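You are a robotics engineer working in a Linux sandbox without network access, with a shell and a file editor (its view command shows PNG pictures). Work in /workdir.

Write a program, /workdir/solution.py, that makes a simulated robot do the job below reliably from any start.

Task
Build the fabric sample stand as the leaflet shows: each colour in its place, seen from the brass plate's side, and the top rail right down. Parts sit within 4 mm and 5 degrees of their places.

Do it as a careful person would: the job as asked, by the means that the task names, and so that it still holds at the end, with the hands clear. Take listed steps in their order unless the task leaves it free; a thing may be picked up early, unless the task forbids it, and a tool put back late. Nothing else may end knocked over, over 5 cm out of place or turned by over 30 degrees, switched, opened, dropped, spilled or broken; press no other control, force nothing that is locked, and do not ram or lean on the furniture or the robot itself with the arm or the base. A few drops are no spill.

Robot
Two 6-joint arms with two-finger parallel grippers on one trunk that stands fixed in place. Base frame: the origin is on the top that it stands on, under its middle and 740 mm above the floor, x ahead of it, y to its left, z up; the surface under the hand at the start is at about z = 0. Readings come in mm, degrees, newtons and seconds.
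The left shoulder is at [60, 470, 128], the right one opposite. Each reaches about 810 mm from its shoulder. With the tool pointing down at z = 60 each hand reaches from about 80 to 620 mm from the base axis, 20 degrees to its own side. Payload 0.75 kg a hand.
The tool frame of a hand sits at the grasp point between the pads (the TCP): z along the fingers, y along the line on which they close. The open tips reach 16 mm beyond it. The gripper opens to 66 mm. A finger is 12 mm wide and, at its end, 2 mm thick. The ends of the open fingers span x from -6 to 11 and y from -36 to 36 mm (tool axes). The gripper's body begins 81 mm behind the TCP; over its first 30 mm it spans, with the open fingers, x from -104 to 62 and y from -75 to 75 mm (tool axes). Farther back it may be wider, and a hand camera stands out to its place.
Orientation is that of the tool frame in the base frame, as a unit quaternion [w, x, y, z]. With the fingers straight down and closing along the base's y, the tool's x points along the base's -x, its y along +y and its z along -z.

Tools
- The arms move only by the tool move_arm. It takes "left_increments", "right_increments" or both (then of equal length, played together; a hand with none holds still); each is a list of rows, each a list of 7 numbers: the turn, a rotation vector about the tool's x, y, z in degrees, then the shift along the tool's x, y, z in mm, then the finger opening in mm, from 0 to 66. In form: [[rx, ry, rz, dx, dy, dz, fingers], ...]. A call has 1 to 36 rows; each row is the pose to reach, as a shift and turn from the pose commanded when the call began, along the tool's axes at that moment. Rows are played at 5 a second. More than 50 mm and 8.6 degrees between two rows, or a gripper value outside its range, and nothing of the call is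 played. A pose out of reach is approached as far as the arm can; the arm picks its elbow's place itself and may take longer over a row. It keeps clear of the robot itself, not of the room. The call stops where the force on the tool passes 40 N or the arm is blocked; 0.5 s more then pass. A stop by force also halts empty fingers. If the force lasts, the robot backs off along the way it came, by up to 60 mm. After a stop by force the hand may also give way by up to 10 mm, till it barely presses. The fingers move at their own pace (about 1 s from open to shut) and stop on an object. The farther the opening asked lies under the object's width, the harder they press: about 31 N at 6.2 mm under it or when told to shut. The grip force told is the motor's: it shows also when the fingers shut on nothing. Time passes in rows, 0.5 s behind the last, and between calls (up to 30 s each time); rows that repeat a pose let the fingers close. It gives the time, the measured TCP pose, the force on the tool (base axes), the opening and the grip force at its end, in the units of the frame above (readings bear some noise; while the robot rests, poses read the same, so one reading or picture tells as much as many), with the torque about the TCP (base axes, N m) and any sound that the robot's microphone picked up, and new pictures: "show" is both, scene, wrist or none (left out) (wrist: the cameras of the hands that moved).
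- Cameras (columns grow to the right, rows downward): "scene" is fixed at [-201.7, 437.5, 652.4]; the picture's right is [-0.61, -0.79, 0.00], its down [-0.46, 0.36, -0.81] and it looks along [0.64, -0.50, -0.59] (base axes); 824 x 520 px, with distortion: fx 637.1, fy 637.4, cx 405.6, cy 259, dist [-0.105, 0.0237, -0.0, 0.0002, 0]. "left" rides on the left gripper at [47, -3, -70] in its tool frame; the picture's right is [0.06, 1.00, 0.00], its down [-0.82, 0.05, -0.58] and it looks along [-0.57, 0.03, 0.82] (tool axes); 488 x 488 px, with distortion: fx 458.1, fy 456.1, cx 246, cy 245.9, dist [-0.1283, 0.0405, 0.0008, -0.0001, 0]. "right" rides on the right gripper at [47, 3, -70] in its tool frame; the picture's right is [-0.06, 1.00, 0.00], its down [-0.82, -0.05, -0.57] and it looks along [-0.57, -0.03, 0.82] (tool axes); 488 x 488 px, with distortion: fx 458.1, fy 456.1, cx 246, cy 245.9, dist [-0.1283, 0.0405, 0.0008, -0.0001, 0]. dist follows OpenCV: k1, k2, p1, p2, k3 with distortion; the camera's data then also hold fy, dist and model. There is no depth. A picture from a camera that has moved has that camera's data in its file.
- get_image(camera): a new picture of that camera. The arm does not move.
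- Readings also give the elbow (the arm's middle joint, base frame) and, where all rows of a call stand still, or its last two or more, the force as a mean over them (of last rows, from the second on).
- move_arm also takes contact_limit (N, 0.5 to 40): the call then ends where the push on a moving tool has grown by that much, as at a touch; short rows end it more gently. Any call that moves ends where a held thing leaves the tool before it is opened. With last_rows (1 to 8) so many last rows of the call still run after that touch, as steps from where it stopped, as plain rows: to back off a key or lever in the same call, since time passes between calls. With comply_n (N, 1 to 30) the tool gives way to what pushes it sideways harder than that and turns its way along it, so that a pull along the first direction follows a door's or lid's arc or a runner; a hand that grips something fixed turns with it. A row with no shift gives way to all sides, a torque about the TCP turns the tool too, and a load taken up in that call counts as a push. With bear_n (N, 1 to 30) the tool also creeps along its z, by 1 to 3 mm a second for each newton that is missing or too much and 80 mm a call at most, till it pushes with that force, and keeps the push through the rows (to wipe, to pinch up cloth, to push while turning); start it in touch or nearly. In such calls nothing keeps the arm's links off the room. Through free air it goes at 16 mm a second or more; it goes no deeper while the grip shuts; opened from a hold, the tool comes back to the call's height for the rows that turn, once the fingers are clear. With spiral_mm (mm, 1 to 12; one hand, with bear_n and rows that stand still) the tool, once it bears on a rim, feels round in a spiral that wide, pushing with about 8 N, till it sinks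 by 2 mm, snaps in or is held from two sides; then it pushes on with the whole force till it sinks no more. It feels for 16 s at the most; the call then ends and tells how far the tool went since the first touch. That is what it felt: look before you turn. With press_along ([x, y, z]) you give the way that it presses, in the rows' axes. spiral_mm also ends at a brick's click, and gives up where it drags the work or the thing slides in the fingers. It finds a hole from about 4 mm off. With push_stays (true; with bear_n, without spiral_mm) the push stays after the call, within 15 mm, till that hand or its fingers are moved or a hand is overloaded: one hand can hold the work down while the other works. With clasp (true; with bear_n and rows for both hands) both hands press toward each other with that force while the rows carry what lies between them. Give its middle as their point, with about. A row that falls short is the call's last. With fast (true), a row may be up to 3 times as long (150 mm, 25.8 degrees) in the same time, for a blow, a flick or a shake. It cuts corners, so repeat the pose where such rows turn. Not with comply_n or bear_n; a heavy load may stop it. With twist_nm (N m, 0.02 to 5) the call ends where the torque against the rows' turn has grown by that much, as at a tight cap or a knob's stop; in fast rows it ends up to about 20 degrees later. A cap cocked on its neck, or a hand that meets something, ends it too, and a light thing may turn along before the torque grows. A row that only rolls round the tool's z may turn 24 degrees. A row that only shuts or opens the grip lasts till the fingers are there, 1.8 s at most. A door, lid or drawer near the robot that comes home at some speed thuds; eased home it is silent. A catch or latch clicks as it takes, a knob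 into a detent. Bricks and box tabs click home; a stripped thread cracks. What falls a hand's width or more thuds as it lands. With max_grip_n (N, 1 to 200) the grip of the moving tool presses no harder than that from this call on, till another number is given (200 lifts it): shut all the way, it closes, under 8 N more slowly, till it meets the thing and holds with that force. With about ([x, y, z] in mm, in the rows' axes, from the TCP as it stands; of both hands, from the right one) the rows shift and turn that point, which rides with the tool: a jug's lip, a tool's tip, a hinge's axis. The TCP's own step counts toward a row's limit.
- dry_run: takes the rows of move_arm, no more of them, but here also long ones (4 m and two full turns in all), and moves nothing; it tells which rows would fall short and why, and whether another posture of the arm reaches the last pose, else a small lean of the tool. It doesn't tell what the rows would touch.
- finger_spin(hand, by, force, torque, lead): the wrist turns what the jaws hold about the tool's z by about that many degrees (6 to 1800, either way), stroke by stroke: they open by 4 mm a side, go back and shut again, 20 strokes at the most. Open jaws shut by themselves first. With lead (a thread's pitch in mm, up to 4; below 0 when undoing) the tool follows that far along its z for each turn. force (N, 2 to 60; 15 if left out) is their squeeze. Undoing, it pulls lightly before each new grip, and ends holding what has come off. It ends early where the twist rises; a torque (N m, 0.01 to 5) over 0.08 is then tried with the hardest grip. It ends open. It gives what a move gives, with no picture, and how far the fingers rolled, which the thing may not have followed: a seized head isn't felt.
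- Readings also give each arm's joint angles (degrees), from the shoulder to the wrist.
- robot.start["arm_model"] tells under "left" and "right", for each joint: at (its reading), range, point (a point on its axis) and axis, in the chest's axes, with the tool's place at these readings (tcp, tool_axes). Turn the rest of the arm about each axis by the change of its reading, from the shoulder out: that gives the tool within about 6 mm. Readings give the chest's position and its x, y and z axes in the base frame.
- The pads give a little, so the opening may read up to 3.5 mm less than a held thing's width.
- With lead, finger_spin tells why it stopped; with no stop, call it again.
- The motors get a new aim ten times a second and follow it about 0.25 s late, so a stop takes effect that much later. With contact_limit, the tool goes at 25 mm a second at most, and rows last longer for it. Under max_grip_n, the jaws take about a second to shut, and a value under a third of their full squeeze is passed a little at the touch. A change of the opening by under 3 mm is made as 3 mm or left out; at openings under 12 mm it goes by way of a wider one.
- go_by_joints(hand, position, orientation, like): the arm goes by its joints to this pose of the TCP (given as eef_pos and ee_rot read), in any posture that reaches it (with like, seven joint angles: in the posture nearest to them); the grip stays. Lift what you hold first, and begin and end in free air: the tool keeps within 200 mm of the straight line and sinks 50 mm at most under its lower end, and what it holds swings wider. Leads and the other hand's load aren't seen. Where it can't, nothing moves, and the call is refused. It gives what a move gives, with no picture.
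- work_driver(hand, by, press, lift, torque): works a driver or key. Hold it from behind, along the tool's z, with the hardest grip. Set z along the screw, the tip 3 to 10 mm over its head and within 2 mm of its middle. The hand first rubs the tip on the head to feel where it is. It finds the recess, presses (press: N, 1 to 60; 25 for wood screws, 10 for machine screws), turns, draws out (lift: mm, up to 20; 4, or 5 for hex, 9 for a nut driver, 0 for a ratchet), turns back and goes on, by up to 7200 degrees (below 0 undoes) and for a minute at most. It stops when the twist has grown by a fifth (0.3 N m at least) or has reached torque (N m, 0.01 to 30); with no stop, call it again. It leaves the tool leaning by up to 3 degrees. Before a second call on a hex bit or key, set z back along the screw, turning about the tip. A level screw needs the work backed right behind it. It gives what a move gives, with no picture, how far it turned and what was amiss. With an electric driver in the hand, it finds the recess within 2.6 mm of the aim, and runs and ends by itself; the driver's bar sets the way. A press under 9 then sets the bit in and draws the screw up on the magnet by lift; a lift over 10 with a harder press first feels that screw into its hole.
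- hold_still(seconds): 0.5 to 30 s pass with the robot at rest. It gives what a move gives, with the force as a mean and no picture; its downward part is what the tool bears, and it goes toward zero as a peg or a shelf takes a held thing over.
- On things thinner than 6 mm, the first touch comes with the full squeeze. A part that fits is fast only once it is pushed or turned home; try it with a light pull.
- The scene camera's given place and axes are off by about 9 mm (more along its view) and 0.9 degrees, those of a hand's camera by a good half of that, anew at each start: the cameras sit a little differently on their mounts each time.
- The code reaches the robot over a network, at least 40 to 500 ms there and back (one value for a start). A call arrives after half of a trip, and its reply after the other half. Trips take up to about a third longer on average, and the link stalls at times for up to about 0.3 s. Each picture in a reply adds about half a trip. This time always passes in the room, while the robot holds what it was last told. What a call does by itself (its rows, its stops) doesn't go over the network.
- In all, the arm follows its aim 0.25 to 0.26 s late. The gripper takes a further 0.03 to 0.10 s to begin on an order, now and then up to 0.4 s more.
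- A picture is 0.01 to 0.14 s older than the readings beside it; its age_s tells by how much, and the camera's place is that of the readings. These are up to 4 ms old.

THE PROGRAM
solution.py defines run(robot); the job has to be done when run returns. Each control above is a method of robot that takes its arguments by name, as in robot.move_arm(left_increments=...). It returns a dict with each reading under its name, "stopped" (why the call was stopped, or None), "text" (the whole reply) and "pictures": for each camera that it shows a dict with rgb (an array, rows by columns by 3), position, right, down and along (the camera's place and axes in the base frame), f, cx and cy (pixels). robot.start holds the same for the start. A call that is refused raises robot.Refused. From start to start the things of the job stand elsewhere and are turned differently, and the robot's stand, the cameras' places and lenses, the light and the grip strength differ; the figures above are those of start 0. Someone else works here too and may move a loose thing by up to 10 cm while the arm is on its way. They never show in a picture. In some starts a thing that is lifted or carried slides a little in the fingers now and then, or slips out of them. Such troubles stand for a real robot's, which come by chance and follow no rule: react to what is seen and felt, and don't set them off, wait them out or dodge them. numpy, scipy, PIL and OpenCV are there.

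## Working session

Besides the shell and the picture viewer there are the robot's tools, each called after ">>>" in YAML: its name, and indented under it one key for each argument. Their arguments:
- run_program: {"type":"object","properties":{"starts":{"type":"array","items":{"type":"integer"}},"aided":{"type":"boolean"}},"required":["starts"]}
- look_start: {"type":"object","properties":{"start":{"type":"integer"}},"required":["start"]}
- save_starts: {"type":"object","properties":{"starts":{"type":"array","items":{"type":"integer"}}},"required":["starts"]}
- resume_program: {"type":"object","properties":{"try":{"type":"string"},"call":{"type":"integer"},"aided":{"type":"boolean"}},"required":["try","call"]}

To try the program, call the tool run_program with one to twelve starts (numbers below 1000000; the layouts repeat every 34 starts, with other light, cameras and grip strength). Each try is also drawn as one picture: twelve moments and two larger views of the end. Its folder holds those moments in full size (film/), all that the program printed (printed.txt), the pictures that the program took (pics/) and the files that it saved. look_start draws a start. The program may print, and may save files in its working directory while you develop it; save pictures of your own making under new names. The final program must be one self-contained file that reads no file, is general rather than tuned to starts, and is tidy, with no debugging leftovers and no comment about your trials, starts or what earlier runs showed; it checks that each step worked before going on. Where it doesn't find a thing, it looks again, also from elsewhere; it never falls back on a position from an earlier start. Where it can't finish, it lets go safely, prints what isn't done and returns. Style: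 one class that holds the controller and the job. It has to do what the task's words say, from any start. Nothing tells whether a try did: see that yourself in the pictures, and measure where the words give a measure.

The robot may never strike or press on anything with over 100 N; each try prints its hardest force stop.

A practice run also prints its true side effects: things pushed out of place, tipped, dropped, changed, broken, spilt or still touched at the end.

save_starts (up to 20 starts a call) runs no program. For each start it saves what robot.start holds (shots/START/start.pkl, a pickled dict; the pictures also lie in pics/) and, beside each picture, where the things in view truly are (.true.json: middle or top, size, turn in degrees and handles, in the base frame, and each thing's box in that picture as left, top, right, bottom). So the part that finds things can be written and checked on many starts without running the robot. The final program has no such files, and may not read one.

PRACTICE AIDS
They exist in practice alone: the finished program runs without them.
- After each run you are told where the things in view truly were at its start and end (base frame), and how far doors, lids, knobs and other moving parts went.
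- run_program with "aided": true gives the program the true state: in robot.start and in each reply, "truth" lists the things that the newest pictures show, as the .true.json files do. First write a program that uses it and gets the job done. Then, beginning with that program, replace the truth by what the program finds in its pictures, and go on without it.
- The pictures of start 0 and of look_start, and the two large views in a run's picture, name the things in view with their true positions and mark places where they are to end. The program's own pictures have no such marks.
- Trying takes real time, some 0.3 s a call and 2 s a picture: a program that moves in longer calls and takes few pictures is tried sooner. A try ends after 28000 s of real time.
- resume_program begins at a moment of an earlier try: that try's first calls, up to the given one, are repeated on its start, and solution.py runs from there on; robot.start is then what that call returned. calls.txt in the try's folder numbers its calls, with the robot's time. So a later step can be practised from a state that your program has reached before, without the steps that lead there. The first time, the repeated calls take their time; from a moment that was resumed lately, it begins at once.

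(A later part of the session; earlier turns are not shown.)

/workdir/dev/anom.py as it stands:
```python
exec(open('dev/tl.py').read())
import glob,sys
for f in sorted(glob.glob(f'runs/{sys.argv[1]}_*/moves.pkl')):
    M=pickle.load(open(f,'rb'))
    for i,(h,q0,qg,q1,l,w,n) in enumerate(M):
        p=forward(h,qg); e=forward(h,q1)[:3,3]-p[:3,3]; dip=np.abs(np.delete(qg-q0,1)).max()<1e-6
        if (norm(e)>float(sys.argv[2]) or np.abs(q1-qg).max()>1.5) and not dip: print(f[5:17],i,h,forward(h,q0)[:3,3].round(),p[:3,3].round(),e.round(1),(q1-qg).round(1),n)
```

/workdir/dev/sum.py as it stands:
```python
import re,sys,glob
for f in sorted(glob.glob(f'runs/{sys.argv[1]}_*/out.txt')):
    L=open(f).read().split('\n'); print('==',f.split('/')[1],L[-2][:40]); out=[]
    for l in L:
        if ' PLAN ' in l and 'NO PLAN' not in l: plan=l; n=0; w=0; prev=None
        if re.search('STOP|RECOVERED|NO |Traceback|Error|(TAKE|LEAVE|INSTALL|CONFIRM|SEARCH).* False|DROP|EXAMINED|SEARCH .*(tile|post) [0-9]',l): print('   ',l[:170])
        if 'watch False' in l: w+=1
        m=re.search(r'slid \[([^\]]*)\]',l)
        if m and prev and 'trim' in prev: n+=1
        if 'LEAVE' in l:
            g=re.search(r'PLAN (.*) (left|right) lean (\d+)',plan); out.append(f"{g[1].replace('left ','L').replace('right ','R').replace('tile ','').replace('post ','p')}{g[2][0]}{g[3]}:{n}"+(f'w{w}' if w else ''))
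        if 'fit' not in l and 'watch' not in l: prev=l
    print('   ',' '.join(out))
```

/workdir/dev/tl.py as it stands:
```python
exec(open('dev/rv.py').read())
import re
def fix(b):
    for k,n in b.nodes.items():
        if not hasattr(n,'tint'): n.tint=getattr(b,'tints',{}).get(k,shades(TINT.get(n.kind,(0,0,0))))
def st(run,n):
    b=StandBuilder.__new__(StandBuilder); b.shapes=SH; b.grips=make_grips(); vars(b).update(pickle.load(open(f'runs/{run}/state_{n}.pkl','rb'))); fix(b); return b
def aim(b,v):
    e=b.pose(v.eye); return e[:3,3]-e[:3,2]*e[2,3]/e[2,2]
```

>>> run_program:
  starts: [171,174,155,157,159,160,161,162,163,164,168,169]
  aided: true

```text
start 171: the program ran to its end; ended at 1524 s after 697 calls; force stops 0; side effects: none; picture: runs/038_start171/film.png
truly, at the start (base frame, mm): grooved post middle [578.0, 267.0, 81.0], turned -112.0 degrees; grooved post middle [559.0, 222.0, 81.0], turned -112.0 degrees; grooved post middle [541.0, 178.0, 81.0], turned -112.0 degrees; grooved post middle [523.0, 134.0, 81.0], turned -112.0 degrees; grooved post middle [505.0, 89.0, 81.0], turned -112.0 degrees; fabric tile middle [211.0, -354.0, 34.0], turned -100.0 degrees; fabric tile middle [276.0, 145.0, 34.0], turned -88.0 degrees; fabric tile middle [180.0, 142.0, 34.0], turned -88.0 degrees; fabric tile middle [305.0, -370.0, 34.0], turned -100.0 degrees; fabric tile middle [324.0, 146.0, 34.0], turned -88.0 degrees; fabric tile middle [258.0, -362.0, 34.0], turned -100.0 degrees; fabric tile middle [228.0, 144.0, 34.0], turned -88.0 degrees; top rail middle [451.0, -226.0, 10.0], turned -87.0 degrees; sample stand base middle [335.0, -100.0, 17.0], turned -90.0 degrees; tile holder middle [252.0, 144.0, 10.0],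 turned -88.0 degrees; model vase middle [313.0, 472.0, 19.0], turned -90.0 degrees
truly, at the end (base frame, mm): grooved post middle [335.0, -236.0, 85.0], turned -90.0 degrees; grooved post middle [335.0, -168.0, 85.0], turned -90.0 degrees; grooved post middle [335.0, -100.0, 85.0], turned -90.0 degrees; grooved post middle [335.0, -32.0, 85.0], turned -90.0 degrees; grooved post middle [335.0, 36.0, 85.0], turned -90.0 degrees; fabric tile middle [335.0, 3.0, 62.0], turned -90.0 degrees; fabric tile middle [335.0, -66.0, 62.0], turned -90.0 degrees; fabric tile middle [335.0, -134.0, 62.0], turned -90.0 degrees; fabric tile middle [335.0, -201.0, 62.0], turned -90.0 degrees; fabric tile middle [335.0, 3.0, 119.0], turned -89.0 degrees; fabric tile middle [336.0, -65.0, 119.0], turned -90.0 degrees; fabric tile middle [336.0, -133.0, 119.0], turned -90.0 degrees; fabric tile middle [335.0, -202.0, 119.0], turned -90.0 degrees; top rail middle [336.0, -99.0, 159.0], turned -90.0 degrees; tile holder middle [235.0, -358.0, 10.0], turned -99.0 degrees; model vase middle [313.0, 472.0, 19.0], turned -90.0 degrees
The stand is built.

start 174: the program ran to its end; ended at 1409 s after 577 calls; force stops 0; side effects: none; picture: runs/038_start174/film.png
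truly, at the start (base frame, mm): grooved post middle [550.0, 263.0, 81.0], turned -98.0 degrees; grooved post middle [543.0, 215.0, 81.0], turned -98.0 degrees; grooved post middle [537.0, 168.0, 81.0], turned -98.0 degrees; grooved post middle [530.0, 120.0, 81.0], turned -98.0 degrees; grooved post middle [524.0, 73.0, 81.0], turned -98.0 degrees; fabric tile middle [265.0, -335.0, 34.0], turned -97.0 degrees; fabric tile middle [328.0, 158.0, 34.0], turned -113.0 degrees; fabric tile middle [240.0, 196.0, 34.0], turned -113.0 degrees; fabric tile middle [360.0, -346.0, 34.0], turned -97.0 degrees; fabric tile middle [372.0, 139.0, 34.0], turned -113.0 degrees; fabric tile middle [313.0, -341.0, 34.0], turned -97.0 degrees; fabric tile middle [217.0, -330.0, 34.0], turned -97.0 degrees; fabric tile middle [284.0, 177.0, 34.0], turned -113.0 degrees; top rail middle [466.0, -249.0, 10.0], turned -91.0 degrees; sample stand base middle [335.0, -100.0, 17.0], turned -90.0 degrees; tile holder middle [306.0, 168.0, 10.0], turned -113.0 degrees
truly, at the end (base frame, mm): grooved post middle [335.0, -236.0, 85.0], turned -90.0 degrees; grooved post middle [335.0, -168.0, 85.0], turned -90.0 degrees; grooved post middle [335.0, -100.0, 85.0], turned -89.0 degrees; grooved post middle [335.0, -32.0, 85.0], turned -90.0 degrees; grooved post middle [335.0, 36.0, 85.0], turned -90.0 degrees; fabric tile middle [335.0, 2.0, 62.0], turned -90.0 degrees; fabric tile middle [335.0, -66.0, 62.0], turned -90.0 degrees; fabric tile middle [335.0, -134.0, 62.0], turned -90.0 degrees; fabric tile middle [335.0, -202.0, 62.0], turned -89.0 degrees; fabric tile middle [335.0, 2.0, 119.0], turned -90.0 degrees; fabric tile middle [334.0, -65.0, 119.0], turned -89.0 degrees; fabric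 tile middle [335.0, -133.0, 119.0], turned -90.0 degrees; fabric tile middle [335.0, -202.0, 119.0], turned -90.0 degrees; top rail middle [335.0, -99.0, 159.0], turned -90.0 degrees; tile holder middle [289.0, -338.0, 10.0], turned -97.0 degrees; model vase middle [313.0, 472.0, 19.0], turned -90.0 degrees
The stand is built.

start 155: the program ran to its end; ended at 1546 s after 552 calls; force stops 0; side effects: none; picture: runs/038_start155/film.png
truly, at the start (base frame, mm): grooved post middle [531.0, 317.0, 81.0], turned -106.0 degrees; grooved post middle [518.0, 271.0, 81.0], turned -106.0 degrees; grooved post middle [505.0, 224.0, 81.0], turned -106.0 degrees; grooved post middle [492.0, 178.0, 81.0], turned -106.0 degrees; grooved post middle [479.0, 132.0, 81.0], turned -106.0 degrees; fabric tile middle [286.0, -319.0, 34.0], turned -100.0 degrees; fabric tile middle [282.0, 231.0, 34.0], turned -113.0 degrees; fabric tile middle [194.0, 269.0, 34.0], turned -113.0 degrees; fabric tile middle [381.0, -335.0, 34.0], turned -100.0 degrees; fabric tile middle [326.0, 212.0, 34.0], turned -113.0 degrees; fabric tile middle [333.0, -327.0, 34.0], turned -100.0 degrees; fabric tile middle [239.0, -311.0, 34.0], turned -100.0 degrees; fabric tile middle [238.0, 250.0, 34.0], turned -113.0 degrees; top rail middle [458.0, -359.0, 10.0], turned 89.0 degrees; tile holder middle [310.0, -323.0, 10.0], turned -100.0 degrees; model vase middle [313.0, 522.0, 19.0], turned -90.0 degrees
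truly, at the end (base frame, mm): grooved post middle [335.0, -186.0, 85.0], turned -90.0 degrees; grooved post middle [335.0, -118.0, 85.0], turned -89.0 degrees; grooved post middle [335.0, -50.0, 85.0], turned -90.0 degrees; grooved post middle [335.0, 18.0, 85.0], turned -90.0 degrees; grooved post middle [335.0, 86.0, 85.0], turned -90.0 degrees; fabric tile middle [335.0, 52.0, 62.0], turned -90.0 degrees; fabric tile middle [334.0, -16.0, 62.0], turned -90.0 degrees; fabric tile middle [335.0, -84.0, 62.0], turned -90.0 degrees; fabric tile middle [336.0, -152.0, 62.0], turned -90.0 degrees; fabric tile middle [335.0, 53.0, 119.0], turned -90.0 degrees; fabric tile middle [335.0, -16.0, 119.0], turned -90.0 degrees; fabric tile middle [334.0, -83.0, 119.0], turned -90.0 degrees; fabric tile middle [336.0, -151.0, 119.0], turned -90.0 degrees; top rail middle [335.0, -49.0, 159.0], turned 90.0 degrees; tile holder middle [310.0, -323.0, 10.0], turned -100.0 degrees; model vase middle [313.0, 522.0, 19.0], turned -90.0 degrees
The stand is built.

start 157: the program ran to its end; ended at 1511 s after 558 calls; force stops 0; side effects: none; picture: runs/038_start157/film.png
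truly, at the start (base frame, mm): grooved post middle [529.0, 385.0, 81.0], turned -107.0 degrees; grooved post middle [515.0, 339.0, 81.0], turned -107.0 degrees; grooved post middle [501.0, 293.0, 81.0], turned -107.0 degrees; grooved post middle [487.0, 247.0, 81.0], turned -107.0 degrees; grooved post middle [473.0, 202.0, 81.0], turned -107.0 degrees; fabric tile middle [292.0, -255.0, 34.0], turned -88.0 degrees; fabric tile middle [316.0, 249.0, 34.0], turned -96.0 degrees; fabric tile middle [221.0, 260.0, 34.0], turned -96.0 degrees; fabric tile middle [388.0, -252.0, 34.0], turned -88.0 degrees; fabric tile middle [364.0, 244.0, 34.0], turned -96.0 degrees; fabric tile middle [340.0, -254.0, 34.0], turned -88.0 degrees; fabric tile middle [244.0, -256.0, 34.0], turned -88.0 degrees; fabric tile middle [268.0, 255.0, 34.0], turned -96.0 degrees; top rail middle [474.0, -152.0, 10.0], turned -87.0 degrees; tile holder middle [292.0, 252.0, 10.0], turned -96.0 degrees; tile holder middle [316.0, -254.0, 10.0], turned -88.0 degrees
truly, at the end (base frame, mm): grooved post middle [335.0, -136.0, 85.0], turned -90.0 degrees; grooved post middle [335.0, -68.0, 85.0], turned -89.0 degrees; grooved post middle [335.0, 0.0, 85.0], turned -90.0 degrees; grooved post middle [335.0, 68.0, 85.0], turned -90.0 degrees; grooved post middle [335.0, 136.0, 85.0], turned -90.0 degrees; fabric tile middle [335.0, 102.0, 62.0], turned -90.0 degrees; fabric tile middle [335.0, 34.0, 62.0], turned -90.0 degrees; fabric tile middle [335.0, -33.0, 62.0], turned -90.0 degrees; fabric tile middle [335.0, -102.0, 62.0], turned -90.0 degrees; fabric tile middle [334.0, 103.0, 119.0], turned -90.0 degrees; fabric tile middle [335.0, 35.0, 119.0], turned -90.0 degrees; fabric tile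 middle [335.0, -35.0, 119.0], turned -89.0 degrees; fabric tile middle [335.0, -102.0, 119.0], turned -90.0 degrees; top rail middle [335.0, 2.0, 159.0], turned -90.0 degrees; tile holder middle [293.0, 252.0, 10.0], turned -96.0 degrees; tile holder middle [316.0, -254.0, 10.0], turned -89.0 degrees
The stand is built.

start 159: the program ran to its end; ended at 1436 s after 578 calls; force stops 0; side effects: none; picture: runs/038_start159/film.png
truly, at the start (base frame, mm): grooved post middle [503.0, 318.0, 81.0], turned -77.0 degrees; grooved post middle [514.0, 271.0, 81.0], turned -77.0 degrees; grooved post middle [525.0, 224.0, 81.0], turned -77.0 degrees; grooved post middle [535.0, 177.0, 81.0], turned -77.0 degrees; grooved post middle [546.0, 131.0, 81.0], turned -77.0 degrees; fabric tile middle [253.0, -353.0, 34.0], turned -100.0 degrees; fabric tile middle [372.0, 208.0, 34.0], turned -84.0 degrees; fabric tile middle [276.0, 197.0, 34.0], turned -84.0 degrees; fabric tile middle [348.0, -370.0, 34.0], turned -100.0 degrees; fabric tile middle [419.0, 213.0, 34.0], turned -84.0 degrees; fabric tile middle [300.0, -362.0, 34.0], turned -100.0 degrees; fabric tile middle [206.0, -344.0, 34.0], turned -100.0 degrees; fabric tile middle [324.0, 203.0, 34.0], turned -84.0 degrees; top rail middle [439.0, -301.0, 10.0], turned 94.0 degrees; tile holder middle [277.0, -357.0, 10.0], turned -100.0 degrees; model vase middle [313.0, 522.0, 19.0], turned -90.0 degrees
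truly, at the end (base frame, mm): grooved post middle [335.0, -186.0, 85.0], turned -90.0 degrees; grooved post middle [335.0, -118.0, 85.0], turned -90.0 degrees; grooved post middle [335.0, -50.0, 85.0], turned -90.0 degrees; grooved post middle [335.0, 18.0, 85.0], turned -90.0 degrees; grooved post middle [335.0, 86.0, 85.0], turned -90.0 degrees; fabric tile middle [335.0, 52.0, 62.0], turned -90.0 degrees; fabric tile middle [335.0, -16.0, 62.0], turned -91.0 degrees; fabric tile middle [335.0, -84.0, 62.0], turned -90.0 degrees; fabric tile middle [335.0, -152.0, 62.0], turned -90.0 degrees; fabric tile middle [335.0, 53.0, 119.0], turned -90.0 degrees; fabric tile middle [335.0, -15.0, 119.0], turned -91.0 degrees; fabric tile middle [334.0, -83.0, 119.0], turned -90.0 degrees; fabric tile middle [336.0, -151.0, 119.0], turned -90.0 degrees; top rail middle [335.0, -49.0, 159.0], turned 90.0 degrees; tile holder middle [277.0, -357.0, 10.0], turned -100.0 degrees; model vase middle [313.0, 522.0, 19.0], turned -90.0 degrees
The stand is built.

start 160: the program ran to its end; ended at 1465 s after 578 calls; force stops 0; side effects: none; picture: runs/038_start160/film.png
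truly, at the start (base frame, mm): grooved post middle [453.0, 373.0, 81.0], turned -74.0 degrees; grooved post middle [466.0, 327.0, 81.0], turned -74.0 degrees; grooved post middle [479.0, 281.0, 81.0], turned -74.0 degrees; grooved post middle [493.0, 235.0, 81.0], turned -74.0 degrees; grooved post middle [506.0, 189.0, 81.0], turned -74.0 degrees; fabric tile middle [243.0, -290.0, 34.0], turned -118.0 degrees; fabric tile middle [277.0, 236.0, 34.0], turned -88.0 degrees; fabric tile middle [181.0, 232.0, 34.0], turned -88.0 degrees; fabric tile middle [328.0, -335.0, 34.0], turned -118.0 degrees; fabric tile middle [325.0, 238.0, 34.0], turned -88.0 degrees; fabric tile middle [285.0, -313.0, 34.0], turned -118.0 degrees; fabric tile middle [201.0, -267.0, 34.0], turned -118.0 degrees; fabric tile middle [229.0, 234.0, 34.0], turned -88.0 degrees; top rail middle [422.0, -154.0, 10.0], turned 93.0 degrees; sample stand base middle [285.0, 0.0, 17.0], turned -90.0 degrees; model drawer middle [340.0, 563.0, 10.0], turned -90.0 degrees
truly, at the end (base frame, mm): grooved post middle [285.0, -136.0, 85.0], turned -90.0 degrees; grooved post middle [285.0, -68.0, 85.0], turned -90.0 degrees; grooved post middle [285.0, 0.0, 85.0], turned -90.0 degrees; grooved post middle [285.0, 68.0, 85.0], turned -90.0 degrees; grooved post middle [285.0, 136.0, 85.0], turned -90.0 degrees; fabric tile middle [285.0, 103.0, 62.0], turned -90.0 degrees; fabric tile middle [285.0, 35.0, 62.0], turned -90.0 degrees; fabric tile middle [286.0, -33.0, 62.0], turned -90.0 degrees; fabric tile middle [285.0, -101.0, 62.0], turned -90.0 degrees; fabric tile middle [285.0, 103.0, 119.0], turned -90.0 degrees; fabric tile middle [285.0, 35.0, 119.0], turned -90.0 degrees; fabric tile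 middle [285.0, -33.0, 119.0], turned -90.0 degrees; fabric tile middle [286.0, -102.0, 119.0], turned -91.0 degrees; top rail middle [286.0, 2.0, 159.0], turned 90.0 degrees; tile holder middle [264.0, -301.0, 10.0], turned -118.0 degrees; tile holder middle [253.0, 235.0, 10.0], turned -88.0 degrees
The stand is built.

start 161: the program ran to its end; ended at 1425 s after 575 calls; force stops 0; side effects: none; picture: runs/038_start161/film.png
truly, at the start (base frame, mm): grooved post middle [482.0, 330.0, 81.0], turned -92.0 degrees; grooved post middle [480.0, 282.0, 81.0], turned -92.0 degrees; grooved post middle [478.0, 234.0, 81.0], turned -92.0 degrees; grooved post middle [477.0, 186.0, 81.0], turned -92.0 degrees; grooved post middle [475.0, 138.0, 81.0], turned -92.0 degrees; fabric tile middle [325.0, -349.0, 34.0], turned -85.0 degrees; fabric tile middle [245.0, 217.0, 34.0], turned -105.0 degrees; fabric tile middle [152.0, 241.0, 34.0], turned -105.0 degrees; fabric tile middle [420.0, -340.0, 34.0], turned -85.0 degrees; fabric tile middle [291.0, 204.0, 34.0], turned -105.0 degrees; fabric tile middle [373.0, -344.0, 34.0], turned -85.0 degrees; fabric tile middle [277.0, -353.0, 34.0], turned -85.0 degrees; fabric tile middle [198.0, 229.0, 34.0], turned -105.0 degrees; top rail middle [481.0, -221.0, 10.0], turned -90.0 degrees; tile holder middle [349.0, -347.0, 10.0], turned -85.0 degrees; model drawer middle [390.0, 513.0, 10.0], turned -90.0 degrees
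truly, at the end (base frame, mm): grooved post middle [335.0, -186.0, 85.0], turned -90.0 degrees; grooved post middle [335.0, -118.0, 85.0], turned -90.0 degrees; grooved post middle [335.0, -50.0, 85.0], turned -90.0 degrees; grooved post middle [335.0, 18.0, 85.0], turned -90.0 degrees; grooved post middle [335.0, 86.0, 85.0], turned -90.0 degrees; fabric tile middle [335.0, 52.0, 62.0], turned -90.0 degrees; fabric tile middle [335.0, -16.0, 62.0], turned -89.0 degrees; fabric tile middle [335.0, -84.0, 62.0], turned -90.0 degrees; fabric tile middle [335.0, -151.0, 62.0], turned -90.0 degrees; fabric tile middle [335.0, 53.0, 119.0], turned -90.0 degrees; fabric tile middle [335.0, -16.0, 119.0], turned -89.0 degrees; fabric tile middle [335.0, -83.0, 119.0], turned -90.0 degrees; fabric tile middle [335.0, -151.0, 119.0], turned -89.0 degrees; top rail middle [335.0, -49.0, 159.0], turned -90.0 degrees; tile holder middle [348.0, -347.0, 10.0], turned -85.0 degrees; model vase middle [313.0, 522.0, 19.0], turned -90.0 degrees
The stand is built.

start 162: the program ran to its end; ended at 1384 s after 552 calls; force stops 0; side effects: none; picture: runs/038_start162/film.png
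truly, at the start (base frame, mm): grooved post middle [479.0, 360.0, 81.0], turned -92.0 degrees; grooved post middle [477.0, 312.0, 81.0], turned -92.0 degrees; grooved post middle [475.0, 264.0, 81.0], turned -92.0 degrees; grooved post middle [473.0, 216.0, 81.0], turned -92.0 degrees; grooved post middle [471.0, 168.0, 81.0], turned -92.0 degrees; fabric tile middle [132.0, -272.0, 34.0], turned -65.0 degrees; fabric tile middle [85.0, 275.0, 34.0], turned -88.0 degrees; fabric tile middle [219.0, -232.0, 34.0], turned -65.0 degrees; fabric tile middle [229.0, 281.0, 34.0], turned -88.0 degrees; fabric tile middle [175.0, -252.0, 34.0], turned -65.0 degrees; fabric tile middle [88.0, -293.0, 34.0], turned -65.0 degrees; fabric tile middle [133.0, 277.0, 34.0], turned -88.0 degrees; top rail middle [406.0, -115.0, 10.0], turned -96.0 degrees; tile holder middle [157.0, 278.0, 10.0], turned -88.0 degrees; model vase middle [263.0, 572.0, 19.0], turned -90.0 degrees; model drawer middle [340.0, 563.0, 10.0], turned -90.0 degrees
truly, at the end (base frame, mm): grooved post middle [285.0, -136.0, 85.0], turned -90.0 degrees; grooved post middle [285.0, -68.0, 85.0], turned -90.0 degrees; grooved post middle [285.0, 0.0, 85.0], turned -90.0 degrees; grooved post middle [285.0, 68.0, 85.0], turned -91.0 degrees; grooved post middle [285.0, 136.0, 85.0], turned -90.0 degrees; fabric tile middle [285.0, 102.0, 62.0], turned -90.0 degrees; fabric tile middle [285.0, 34.0, 62.0], turned -90.0 degrees; fabric tile middle [285.0, -34.0, 62.0], turned -90.0 degrees; fabric tile middle [285.0, -102.0, 62.0], turned -90.0 degrees; fabric tile middle [285.0, 102.0, 119.0], turned -90.0 degrees; fabric tile middle [285.0, 34.0, 119.0], turned -90.0 degrees; fabric tile middle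 [284.0, -34.0, 119.0], turned -90.0 degrees; fabric tile middle [285.0, -102.0, 119.0], turned -90.0 degrees; top rail middle [285.0, 1.0, 159.0], turned -90.0 degrees; tile holder middle [157.0, 278.0, 10.0], turned -88.0 degrees; tile holder middle [155.0, -262.0, 10.0], turned -65.0 degrees
The stand is built.

start 163: the program ran to its end; ended at 1582 s after 608 calls; force stops 0; side effects: none; picture: runs/038_start163/film.png
truly, at the start (base frame, mm): grooved post middle [513.0, 359.0, 81.0], turned -101.0 degrees; grooved post middle [504.0, 312.0, 81.0], turned -101.0 degrees; grooved post middle [495.0, 264.0, 81.0], turned -101.0 degrees; grooved post middle [486.0, 217.0, 81.0], turned -101.0 degrees; grooved post middle [477.0, 170.0, 81.0], turned -101.0 degrees; fabric tile middle [220.0, -348.0, 34.0], turned -105.0 degrees; fabric tile middle [352.0, 205.0, 34.0], turned -96.0 degrees; fabric tile middle [257.0, 214.0, 34.0], turned -96.0 degrees; fabric tile middle [313.0, -372.0, 34.0], turned -105.0 degrees; fabric tile middle [400.0, 201.0, 34.0], turned -96.0 degrees; fabric tile middle [267.0, -360.0, 34.0], turned -105.0 degrees; fabric tile middle [174.0, -335.0, 34.0], turned -105.0 degrees; fabric tile middle [304.0, 210.0, 34.0], turned -96.0 degrees; top rail middle [460.0, -236.0, 10.0], turned -92.0 degrees; tile holder middle [243.0, -354.0, 10.0], turned -105.0 degrees; model drawer middle [390.0, 513.0, 10.0], turned -90.0 degrees
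truly, at the end (base frame, mm): grooved post middle [335.0, -186.0, 85.0], turned -90.0 degrees; grooved post middle [335.0, -118.0, 85.0], turned -90.0 degrees; grooved post middle [335.0, -50.0, 85.0], turned -90.0 degrees; grooved post middle [335.0, 18.0, 85.0], turned -90.0 degrees; grooved post middle [335.0, 86.0, 85.0], turned -91.0 degrees; fabric tile middle [335.0, 52.0, 62.0], turned -91.0 degrees; fabric tile middle [335.0, -16.0, 62.0], turned -90.0 degrees; fabric tile middle [335.0, -83.0, 62.0], turned -90.0 degrees; fabric tile middle [335.0, -152.0, 62.0], turned -90.0 degrees; fabric tile middle [334.0, 52.0, 119.0], turned -90.0 degrees; fabric tile middle [335.0, -15.0, 119.0], turned -90.0 degrees; fabric tile middle [335.0, -83.0, 119.0], turned -90.0 degrees; fabric tile middle [336.0, -151.0, 119.0], turned -90.0 degrees; top rail middle [335.0, -50.0, 159.0], turned -90.0 degrees; tile holder middle [243.0, -354.0, 10.0], turned -105.0 degrees; model vase middle [313.0, 522.0, 19.0], turned -90.0 degrees
The stand is built.

start 164: the program ran to its end; ended at 1739 s after 621 calls; force stops 0; side effects: none; picture: runs/038_start164/film.png
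truly, at the start (base frame, mm): grooved post middle [475.0, 321.0, 81.0], turned -74.0 degrees; grooved post middle [488.0, 275.0, 81.0], turned -74.0 degrees; grooved post middle [502.0, 229.0, 81.0], turned -74.0 degrees; grooved post middle [515.0, 183.0, 81.0], turned -74.0 degrees; grooved post middle [529.0, 137.0, 81.0], turned -74.0 degrees; fabric tile middle [277.0, -304.0, 34.0], turned -82.0 degrees; fabric tile middle [272.0, 238.0, 34.0], turned -100.0 degrees; fabric tile middle [178.0, 255.0, 34.0], turned -100.0 degrees; fabric tile middle [372.0, -291.0, 34.0], turned -82.0 degrees; fabric tile middle [319.0, 230.0, 34.0], turned -100.0 degrees; fabric tile middle [325.0, -298.0, 34.0], turned -82.0 degrees; fabric tile middle [229.0, -310.0, 34.0], turned -82.0 degrees; fabric tile middle [225.0, 247.0, 34.0], turned -100.0 degrees; top rail middle [446.0, -263.0, 10.0], turned -94.0 degrees; tile holder middle [301.0, -301.0, 10.0], turned -82.0 degrees; model vase middle [313.0, 522.0, 19.0], turned -90.0 degrees
truly, at the end (base frame, mm): grooved post middle [335.0, -186.0, 85.0], turned -90.0 degrees; grooved post middle [335.0, -118.0, 85.0], turned -90.0 degrees; grooved post middle [335.0, -50.0, 85.0], turned -90.0 degrees; grooved post middle [335.0, 18.0, 85.0], turned -90.0 degrees; grooved post middle [335.0, 86.0, 85.0], turned -90.0 degrees; fabric tile middle [335.0, 52.0, 62.0], turned -89.0 degrees; fabric tile middle [335.0, -15.0, 62.0], turned -90.0 degrees; fabric tile middle [335.0, -83.0, 62.0], turned -90.0 degrees; fabric tile middle [335.0, -151.0, 62.0], turned -90.0 degrees; fabric tile middle [335.0, 53.0, 119.0], turned -90.0 degrees; fabric tile middle [335.0, -15.0, 119.0], turned -90.0 degrees; fabric tile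 middle [335.0, -83.0, 119.0], turned -90.0 degrees; fabric tile middle [335.0, -151.0, 119.0], turned -90.0 degrees; top rail middle [335.0, -49.0, 159.0], turned -90.0 degrees; tile holder middle [302.0, -301.0, 10.0], turned -82.0 degrees; tile holder middle [248.0, 243.0, 10.0], turned -100.0 degrees
The stand is built.

start 168: the program ran to its end; ended at 1616 s after 589 calls; force stops 0; side effects: none; picture: runs/038_start168/film.png
truly, at the start (base frame, mm): grooved post middle [438.0, 376.0, 81.0], turned -76.0 degrees; grooved post middle [449.0, 330.0, 81.0], turned -76.0 degrees; grooved post middle [461.0, 283.0, 81.0], turned -76.0 degrees; grooved post middle [472.0, 236.0, 81.0], turned -76.0 degrees; grooved post middle [484.0, 190.0, 81.0], turned -76.0 degrees; fabric tile middle [199.0, -281.0, 34.0], turned -63.0 degrees; fabric tile middle [222.0, 254.0, 34.0], turned -85.0 degrees; fabric tile middle [127.0, 245.0, 34.0], turned -85.0 degrees; fabric tile middle [285.0, -238.0, 34.0], turned -63.0 degrees; fabric tile middle [270.0, 258.0, 34.0], turned -85.0 degrees; fabric tile middle [242.0, -260.0, 34.0], turned -63.0 degrees; fabric tile middle [156.0, -302.0, 34.0], turned -63.0 degrees; fabric tile middle [174.0, 249.0, 34.0], turned -85.0 degrees; top rail middle [391.0, -83.0, 10.0], turned -94.0 degrees; tile holder middle [221.0, -270.0, 10.0], turned -63.0 degrees; post holder middle [461.0, 283.0, 14.0], turned -76.0 degrees
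truly, at the end (base frame, mm): grooved post middle [285.0, -136.0, 85.0], turned -90.0 degrees; grooved post middle [285.0, -68.0, 85.0], turned -90.0 degrees; grooved post middle [285.0, 0.0, 85.0], turned -90.0 degrees; grooved post middle [285.0, 68.0, 85.0], turned -90.0 degrees; grooved post middle [285.0, 136.0, 85.0], turned -90.0 degrees; fabric tile middle [285.0, 103.0, 62.0], turned -90.0 degrees; fabric tile middle [285.0, 34.0, 62.0], turned -90.0 degrees; fabric tile middle [284.0, -34.0, 62.0], turned -89.0 degrees; fabric tile middle [285.0, -102.0, 62.0], turned -90.0 degrees; fabric tile middle [285.0, 103.0, 119.0], turned -90.0 degrees; fabric tile middle [284.0, 35.0, 119.0], turned -90.0 degrees; fabric tile middle [285.0, -34.0, 119.0], turned -90.0 degrees; fabric tile middle [285.0, -102.0, 119.0], turned -90.0 degrees; top rail middle [285.0, 1.0, 159.0], turned -90.0 degrees; tile holder middle [218.0, -271.0, 10.0], turned -64.0 degrees; tile holder middle [197.0, 251.0, 10.0], turned -85.0 degrees
The stand is built.

start 169: the program ran to its end; ended at 1468 s after 556 calls; force stops 0; side effects: none; picture: runs/038_start169/film.png
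truly, at the start (base frame, mm): grooved post middle [513.0, 313.0, 81.0], turned -84.0 degrees; grooved post middle [518.0, 265.0, 81.0], turned -84.0 degrees; grooved post middle [523.0, 218.0, 81.0], turned -84.0 degrees; grooved post middle [529.0, 170.0, 81.0], turned -84.0 degrees; grooved post middle [534.0, 122.0, 81.0], turned -84.0 degrees; fabric tile middle [266.0, -312.0, 34.0], turned -82.0 degrees; fabric tile middle [307.0, 223.0, 34.0], turned -109.0 degrees; fabric tile middle [216.0, 254.0, 34.0], turned -109.0 degrees; fabric tile middle [361.0, -299.0, 34.0], turned -82.0 degrees; fabric tile middle [353.0, 208.0, 34.0], turned -109.0 degrees; fabric tile middle [314.0, -305.0, 34.0], turned -82.0 degrees; fabric tile middle [219.0, -319.0, 34.0], turned -82.0 degrees; fabric tile middle [262.0, 239.0, 34.0], turned -109.0 degrees; top rail middle [460.0, -178.0, 10.0], turned -78.0 degrees; tile holder middle [290.0, -309.0, 10.0], turned -82.0 degrees; tile holder middle [285.0, 231.0, 10.0], turned -109.0 degrees
truly, at the end (base frame, mm): grooved post middle [335.0, -186.0, 85.0], turned -90.0 degrees; grooved post middle [335.0, -117.0, 85.0], turned -90.0 degrees; grooved post middle [335.0, -49.0, 85.0], turned -90.0 degrees; grooved post middle [335.0, 18.0, 85.0], turned -90.0 degrees; grooved post middle [335.0, 87.0, 85.0], turned -90.0 degrees; fabric tile middle [335.0, 52.0, 62.0], turned -90.0 degrees; fabric tile middle [335.0, -16.0, 62.0], turned -90.0 degrees; fabric tile middle [335.0, -83.0, 62.0], turned -90.0 degrees; fabric tile middle [335.0, -152.0, 62.0], turned -90.0 degrees; fabric tile middle [334.0, 53.0, 119.0], turned -90.0 degrees; fabric tile middle [335.0, -15.0, 119.0], turned -90.0 degrees; fabric tile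 middle [336.0, -83.0, 119.0], turned -90.0 degrees; fabric tile middle [335.0, -150.0, 119.0], turned -90.0 degrees; top rail middle [335.0, -48.0, 159.0], turned -90.0 degrees; tile holder middle [292.0, -309.0, 10.0], turned -82.0 degrees; model vase middle [313.0, 522.0, 19.0], turned -90.0 degrees
The stand is built.
```

```bash
cd /workdir; python3 dev/sum.py 038; python3 dev/anom.py 038 9; grep -h HEARD runs/037_*/out.txt runs/038_*/out.txt | cut -c1-150 | awk '{$1="";$2="";$3="";print}' | sort | uniq -c; cat dev/slips.py; python3 dev/slips.py 038 2>&1 | tail -20
```

```text
== 038_start155 [549 t1532 c169] MARK rail
    p4l60:1 p3l45:1 p2l35:1 p1l25:1 p0l25:1 R1r40:1 L2l30:1 L0l40:1 R3r0:1 L3l10:1 R2r20:1 R0r10:1 L1l0:0 L1r0:1 railr10:1
== 038_start157 [555 t1496 c167] MARK rail
    p4l45:1 p3l35:1 p2l25:1 p1l15:2 p0l15:1 R1r40:1 L2l20:1 L0l30:1 R3r0:1 L3l10:1 R2r30:1 R0r20:1 L1l40:1 railr20:1
== 038_start159 [575 t1421 c171] MARK rail
    p4l60:1 p3l45:1 p2l35:1 p1l25:1 p0l35:1 R1r40:1 L2l30:1 L0l40:1 R3r0:1 L3l10:1 R2r20:1 R0r10:1 L1l10:0 L1r0:1 railr10:1
== 038_start160 [575 t1451 c174] MARK rail
    [85 t260 c44] NO ROUTE right [ 37.8  -46.94 150.06  27.69  46.41 -30.48] [114.89 -23.34 106.14 -27.97  98.09  87.6 ]
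    p4l45:1 p3l35:1 p2l15:1 p1l15:1 p0l25:1 R1r30:1 L2l10:1 L0l30:1 R3r0:1 L3l0:1 R2r30:1 R0r10:1 L1l40:1 railr20:1
== 038_start161 [572 t1409 c173] MARK rail
    p4l60:1 p3l45:2 p2l35:1 p1l25:1 p0l25:1 R1r40:1 L2l30:1 L0l40:1 R3r0:1 L3l10:1 R2r20:1 R0r10:1 L1r40:1 railr10:2
== 038_start162 [548 t1368 c187] MARK rail
    [74 t246 c54] NO ROUTE right [103.55  -7.28 120.99 -40.35  73.54 104.25] [ 31.24 -50.96 153.29  34.32  48.18 -46.51]
    [211 t522 c88] NO VANTAGE right (array([[270.74, 124.74,  36.68],
    p4l45:1w1 p3l25:1 p2l15:1 p1l15:1 p0l15:1w1 R1r40:1 L2l10:1 L0l20:1 R3r0:1 L3l0:1 R2r30:1 R0r10:1 L1l30:1 railr20:1
== 038_start163 [605 t1568 c170] MARK rail
    p4l60:1 p3l45:1 p2l35:2 p1l25:1 p0l25:1 R1r30:1 L2l30:1 L0l40:1 R3r0:1 L3l10:1 R2r20:1 R0r10:1 L1l0:0 L1r0:1 railr10:1
== 038_start164 [618 t1724 c176] MARK rail
    p4l60:2 p3l45:1 p2l35:1 p1l25:1 p0l25:1 R1r40:1 L2l30:1 L0l40:1 R3r10:1 L3l10:1 R2r20:1 R0r10:1 L1l0:0 L1r0:1 railr10:1 railr20:1
== 038_start168 [585 t1597 c223] MARK rail
    [75 t253 c45] NO ROUTE right [ 37.75 -45.14 147.67  24.5   44.52 -53.55] [116.18 -20.86 102.   -28.38 100.16  87.82]
    [211 t556 c85] NO ROUTE right [ 95.69 -30.2  117.91 -13.74  54.87  63.01] [ 75.73   4.43 122.99 152.87   9.32 -97.8 ]
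    [528 t1417 c180] TAKE rail False 65.3 [  0.   17.8 -56.9  -0.1  -0.2   0.2]
    [553 t1516 c216] RECOVERED rail True
    p4l45:1 p3l25:1 p2l15:1 p1l15:1 p0l15:1w1 R1r40:1 L2l10:1 L0l20:1 R3r0:1 L3l0:1 R2r30:1 R0r10:1 L1l30:1 railr10:1
== 038_start169 [553 t1455 c169] MARK rail
    p4l60:1 p3l45:1 p2l35:1 p1l25:1 p0l35:1 R1r40:1 L2l30:1 L0l40:1 R3r10:2 L3l10:1 R2r20:1 R0r10:1 L1l0:0 L1r0:1 railr10:1
== 038_start171 [694 t1509 c194] MARK rail
    p4l35:1 p4r15:1 p3l35:1 p3r15:1 p2l45:1 p1l35:1 p0l35:1 R1r30:1 L2r30:1 L0r30:1 R3r0:1 L3l20:1 R2r10:1 R0r0:1 L1r30:1 railr0:1
== 038_start174 [574 t1395 c167] MARK rail
    p4l60:1 p4r15:1 p3l60:1 p2l45:1 p1l35:1 p0l35:1 R1r30:1 L2l40:1 L0r40:1 R3r10:1 L3l30:1 R2r10:1 R0r0:1 L1r40:1 railr0:1
038_start162 198 left [204.  73. 185.] [184.  44. 168.] [-0.   0.7 -0.4] [ 0.2 -0.   0.  -1.9  0.2  1.9] 33
038_start171 267 left [339.   2. 191.] [336.   5. 149.] [ 0.9 -1.2 10.6] [-0.1 -0.6 -0.8  0.2  0.4  0.2] 15
      2    HEARD heard: thud
      1    HEARD stopped in row 12 (right hand): the held thing left the tool; the commanded pose is now the measured one
import re,sys,glob,numpy as np
for f in sorted(sum([glob.glob(f'runs/{a}_*/out.txt') for a in sys.argv[1:]],[])):
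    out=[]
    for l in open(f):
        m=re.search(r'TAKE (.*) True',l)
        if m: name=m[1]; prev=0; k=0; t0=int(re.search(r' t(\d+)',l)[1])
        m=re.search(r'watch True.* slip \[([^\]]*)\]',l)
        if m:
            s=np.array(m[1].split(),float); k+=1
            if abs(s[2]-prev)>3: out.append(f"{name} w{k} +{int(re.search(r' t(\d+)',l)[1])-t0}s {s[2]-prev:.0f}")
            prev=s[2]
    print(f.split('/')[1],'; '.join(out))
038_start155 post 2 w1 +13s -7; right tile 3 w1 +21s -3
038_start157 right tile 2 w1 +22s -4; left tile 1 w1 +26s -7; rail w1 +20s -4
038_start159 
038_start160 right tile 0 w1 +12s -5; left tile 1 w1 +23s -4
038_start161 
038_start162 
038_start163 
038_start164 
038_start168 post 0 w1 +18s -9
038_start169 
038_start171 right tile 0 w1 +12s -5
038_start174 right tile 1 w1 +25s -3; left tile 2 w1 +21s -4; right tile 3 w1 +10s -4
```

```bash
cd /workdir; grep -A60 'PLAN rail' runs/038_start164/out.txt | grep -v ' fit ' | cut -c1-200 | head -50; grep -B3 -A3 'HEARD heard' runs/03[78]_*/out.txt | cut -c1-200; grep -A22 'PLAN left tile 3' runs/038_start171/out.txt | grep -v ' fit ' | cut -c1-200
```

```text
[562 t1576 c163] PLAN rail right lean 10 [-0. -1.] to [334. -47. 148.  -0.  -0.  -0.] fall 0.0
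[567 t1589 c163]   trim 1 [-0.9  0.2 -0.7] [-0.4  0.8  0.1]
[569 t1593 c163]   trim 1 [0.7 0.8 1.8] [ 0.1 -0.2  0.3]
[571 t1598 c163] TAKE rail True 33.6 [ 0.  -0.7 -1.5 -0.1  0.  -0. ]
[575 t1621 c166]   CENTRE [ 0.  0. -0.  0.  0. -0.]
[575 t1621 c166]   watch True hd -18 rel [ 0.7  0.4 34.8 -0.4  0.3 -0.4] slip [-0.  -0.7  2.  -0.3  0.2 -0.1] est [334.7 -46.5 193.2] [-0.5  0.1 -0.5] true ([336.0, -49.0, 192.0], -90.0, 1)
[577 t1626 c166]   slid [-0.2 -0.7 15.2 -0.1  0.3  0.1] [14.3, 21.2, 5.2] 33.6
[577 t1626 c166]   trim 0 [-0.1 -0.6  6.9 -0.5 -0.6  6.4] [-0.1  0.3  0.1]
[578 t1627 c166]   watch True hd -18 rel [-0.6 -0.7 15.3 -0.1  0.1  0.1] slip [-0.1 -0.7  1.2 -0.6 -0.  -0.2] est [333.4 -47.7 173.7] [-0.2 -0.  -0.1] true ([335.0, -50.0, 172.0], -90.0, 0)
[580 t1633 c166]   watch True hd -58 rel [ 0.5 -1.6 15.3 -0.1 -0.   0.1] slip [-0.1 -0.8  1.2 -0.6 -0.1 -0.2] est [334.5 -48.6 173.6] [-0.2 -0.1 -0.1] true ([335.0, -50.0, 173.0], -90.0, 0)
[582 t1637 c166]   trim 2 [-0.5 -0.8  6.7 -0.  -0.8  7.6] [ 0.2  0.2 -0.1]
[583 t1638 c167]   watch True hd -58 rel [-0.5 -0.8 15.8  0.1  0.2 -0.1] slip [-0.1 -0.8  1.3 -0.6 -0.1 -0.2] est [333.6 -47.9 174.2] [ 0.   0.1 -0.3] true ([334.0, -50.0, 173.0], -90.0, 0)
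[583 t1638 c167]   trim 0 [-0.8 -0.8  7.  -0.3 -0.8  7.6] [ 0.1  0.2 -0.1]
[584 t1641 c167]   slid [ 0.8  0.3  3.6 -0.8  0.8 -0.2] dip 13.3 [-0.05  1.39  0.02  0.01 -0.26 -0.01] [0.3, 1.5, 4.3]
[585 t1643 c167]   slid [ 1.1  1.   1.7 -0.9  1.  -0.2] dip 8.1 [-0.01  0.3  -0.12  0.06 -0.03 -0.01] [-11.4, -17.5, -1.7]
[586 t1646 c167]   slid [ 0.8 -0.1  1.7  0.2 -0.1 -0.1] [14.0, 18.5, 7.3] 33.6
[590 t1657 c168] CONFIRM rail True base est [334.2 -47.  160.7] [ 0.4 -0.4  0.2] true ([335.0, -49.0, 159.0], -90.0, 0)
[590 t1657 c168] LEAVE rail True [ 0.2  0.2  2.4  0.5 -0.2  0.4] est [334.2 -47.  160.7] [ 0.4 -0.4  0.2] true ([335.0, -49.0, 159.0], -90.0, 0)
[590 t1657 c171] PLAN rail right lean 20 [-0.  -0.9] to [334. -47. 148.  -0.  -0.  -0.] fall 0.0
[594 t1669 c171]   trim 0 [-0.  -0.7 -1.4] [0.1 0.3 0.2]
[595 t1671 c171]   trim 0 [-0.1 -0.5 -0.4] [-0.1  0.2  0. ]
[597 t1676 c171] TAKE rail True 33.6 [ 0.  -0.5  1.   0.   0.   0. ]
[600 t1685 c173]   CENTRE [ 0. -0.  0. -0. -0. -0.]
[600 t1685 c173]   watch True hd -26 rel [-0.   0.5 31.4  0.   0.4 -0.4] slip [-0.   0.3 -0.1  0.1  0.2 -0.1] est [334.1 -46.7 189.8] [-0.1  0.3 -0.6] true ([335.0, -49.0, 189.0], -90.0, 0)
[602 t1689 c174]   slid [-0.5 -0.3 14.4 -0.3  0.3 -0.2] [3.8, 3.3, 6.0] 33.6
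[606 t1696 c174]   trim 4 [ 0.  -0.8  6.5  0.  -0.8  6.3] [-0.   0.4  0. ]
[607 t1697 c174]   watch True hd -26 rel [ 0.4 -0.5 15.1  0.1  0.2 -0. ] slip [-0.2  0.9  0.   0.1  0.3 -0. ] est [334.5 -47.6 173.5] [ 0.   0.1 -0.2] true ([336.0, -50.0, 173.0], -90.0, 0)
[609 t1703 c174]   watch True hd -58 rel [ 0.4 -0.8 15.3  0.1  0.2  0.1] slip [-0.2  0.8  0.1  0.1  0.3 -0. ] est [334.6 -48.  173.7] [ 0.1  0.  -0.2] true ([335.0, -50.0, 173.0], -90.0, 0)
[610 t1705 c174]   trim 1 [-0.1 -0.   6.2 -0.4 -0.   7.7] [0.3 0.2 0.1]
[611 t1706 c175]   watch True hd -58 rel [-0.3 -0.1 15.2  0.3  0.1  0. ] slip [-0.1  0.9  0.1  0.1  0.2 -0. ] est [333.8 -47.4 173.5] [ 0.2  0.  -0.2] true ([335.0, -50.0, 173.0], -90.0, 0)
[611 t1706 c175]   trim 0 [-0.2 -0.1  6.  -0.5 -0.1  7.3] [0.3 0.1 0. ]
[612 t1709 c175]   slid [ 0.7  0.6  3.3 -0.6  0.9 -0. ] dip 12.7 [-0.08  1.32  0.09  0.1  -0.22 -0.09] [-2.0, -3.5, 3.2]
[613 t1711 c175]   slid [ 1.3  1.7  1.9 -0.6  1.  -0. ] dip 7.8 [-0.01  0.26 -0.11  0.1  -0.18 -0.03] [-7.7, -11.9, 2.2]
[614 t1714 c175]   slid [-0.2  1.   1.4  0.3 -0.2  0. ] [13.8, 15.5, 6.7] 33.6
[618 t1724 c176] CONFIRM rail True base est [334.9 -46.7 158.9] [-0.1  0.3 -0.1] true ([335.0, -49.0, 159.0], -90.0, 0)
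[618 t1724 c176] LEAVE rail True [0.7 0.5 0.6 0.  0.4 0.1] est [334.9 -46.7 158.9] [-0.1  0.3 -0.1] true ([335.0, -49.0, 159.0], -90.0, 0)
[618 t1724 c176] INSTALL rail True
[618 t1724 c176] MARK rail
runs/037_start138/out.txt-[418 t915 c96]   slid [  0.9  -1.2 110.1   0.9   0.4  -0.2] dip 7.0 [-0.01  0.67 -0.03 -0.08 -0.19 -0.03] [-11.4, 17.6, -5.7]
runs/037_start138/out.txt-[419 t918 c96]   slid [ 0.5 -1.  80.9  0.1 -0.1 -0.1] [14.9, -24.8, 5.6] 10.8
runs/037_start138/out.txt-[421 t927 c99]   SPLAY 84 0.8 [(335.0, -186.0), (335.0, -118.0), (335.0, -50.0), (335.0, 18.0), (335.0, 86.0)] est [336.1 -81.1 145. ] [-0.2 -0.1  0.1] true ([335.0, -84.0, 1
runs/037_start138/out.txt:[422 t930 c99] HEARD heard: thud
runs/037_start138/out.txt-[425 t936 c99] fit 85 r {'base': 0.9, 'right tile 1': 0.25, 'left tile 0': 1.0, 'left tile 2': 1.0, 'post 0': 0.0, 'post 1': 0.98, 'post 2': 0.66, 'post 3': 0.91, 'post 4': 1
runs/037_start138/out.txt-[425 t936 c99]   TINT 85 left tile 0 [-0.41  1.28 -0.19] [ 0.09 -0.11 -0.08] 0.2
runs/037_start138/out.txt-[425 t936 c99] CONFIRM left tile 0 True base est [335.6 -80.8  62.9] [-0.   0.1  0.1] true ([336.0, -84.0, 62.0], -90.0, 0)
--
runs/037_start145/out.txt-[406 t818 c92]   slid [  2.1  -1.2 109.9  -1.9   1.1  -0.2] dip 5.1 [-0.01  0.6  -0.01 -0.42 -0.16  0.41] [-3.4, -4.2, 2.4]
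runs/037_start145/out.txt-[407 t822 c92]   slid [ 1.  -0.2 76.2 -0.2 -0.1 -0.1] [1.4, 0.5, 6.3] 10.8
runs/037_start145/out.txt-[409 t828 c94]   SPLAY 82 0.3 [(335.0, -186.0), (335.0, -118.0), (335.0, -50.0), (335.0, 18.0), (335.0, 86.0)] est [335.4 -85.5 137. ] [-0.5  0.1 -0.9] true ([335.0, -84.0, 1
runs/037_start145/out.txt:[410 t829 c94] HEARD heard: thud
runs/037_start145/out.txt-[413 t839 c95] fit 83 l {'base': 0.92, 'right tile 1': 0.88, 'left tile 0': 1.0, 'left tile 2': 1.0, 'post 0': 0.0, 'post 1': 0.86, 'post 2': 0.87, 'post 3': 0.88, 'post 4': 
runs/037_start145/out.txt-[413 t839 c95]   TINT 83 left tile 0 [-0.34  1.15 -0.19] [ 0.22 -0.34 -0.12] 0.52
runs/037_start145/out.txt-[413 t839 c95] CONFIRM left tile 0 True base est [334.4 -85.   63. ] [-0.1  0.3 -0.9] true ([335.0, -83.0, 62.0], -90.0, 0)
[519 t1108 c155] PLAN left tile 3 left lean 20 [0.  0.9] to [335.   5.  91.  -0.   0.   0.] fall 11.0
[523 t1121 c155]   trim 0 [-0.6  0.2 -0. ] [ 0.3 -0.1  0. ]
[524 t1123 c155]   trim 0 [-0.2  0.1 -0.8] [-0.1  0.2  0.1]
[526 t1128 c155] TAKE left tile 3 True 10.9 [ 0.   0.2  1.3  0.1 -0.   0. ]
[530 t1146 c156]   watch True hd 28 rel [ 2.1 -0.2 90.4 -0.3 -0.3 -0.9] slip [ 0.3  1.2 -0.4 -0.2 -0.3 -0.5] est [337.3   5.3 209.6] [-0.3 -0.3 -0.7] true ([337.0, 1.0, 210.0], -91.0, 0)
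[532 t1150 c157]   slid [-0.2 -0.2 74.3 -0.1  0.1 -0.1] [14.9, -20.4, 6.7] 10.9
[532 t1150 c157]   trim 0 [-0.2 -0.2  8.3 -0.1 -0.2  8.2] [-0.1  0.1 -0.1]
[533 t1150 c157]   watch True hd 28 rel [-0.2 -0.4 73.9 -0.3  0.  -0.2] slip [-0.3  2.  -0.2 -0.   0.  -1. ] est [335.2   5.1 193.2] [-0.3  0.1 -0.1] true ([335.0, 1.0, 193.0], -90.0, 0)
[535 t1156 c157]   watch True hd 58 rel [-2.5 -1.1 75.6 -0.4 -0.1 -0.4] slip [-0.3  1.9 -0.  -0.1  0.  -1.1] est [332.8   4.5 194.9] [-0.5 -0.1 -0.3] true ([334.0, 1.0, 194.0], -90.0, 0)
[540 t1164 c157]   trim 5 [ 0.   0.6  7.  -0.1  0.6  7. ] [ 0.1 -0.   0.2]
[541 t1164 c158]   watch True hd 58 rel [-0.2  0.5 73.4 -0.  -0.1  0.2] slip [-0.3  1.9  0.2 -0.2  0.  -1.1] est [335.2   5.9 192.7] [-0.1 -0.   0.3] true ([337.0, 3.0, 192.0], -90.0, 0)
[541 t1164 c158]   trim 0 [ 0.   0.6  7.4 -0.1  0.6  7.4] [-0.  -0.1  0.2]
[542 t1167 c158]   slid [ 1.4 -0.6 57.6  1.3  0.5 -0.1] dip 13.4 [ 0.02  1.73 -0.09 -0.18 -0.13 -0.26] [-12.1, 17.2, -7.5]
```

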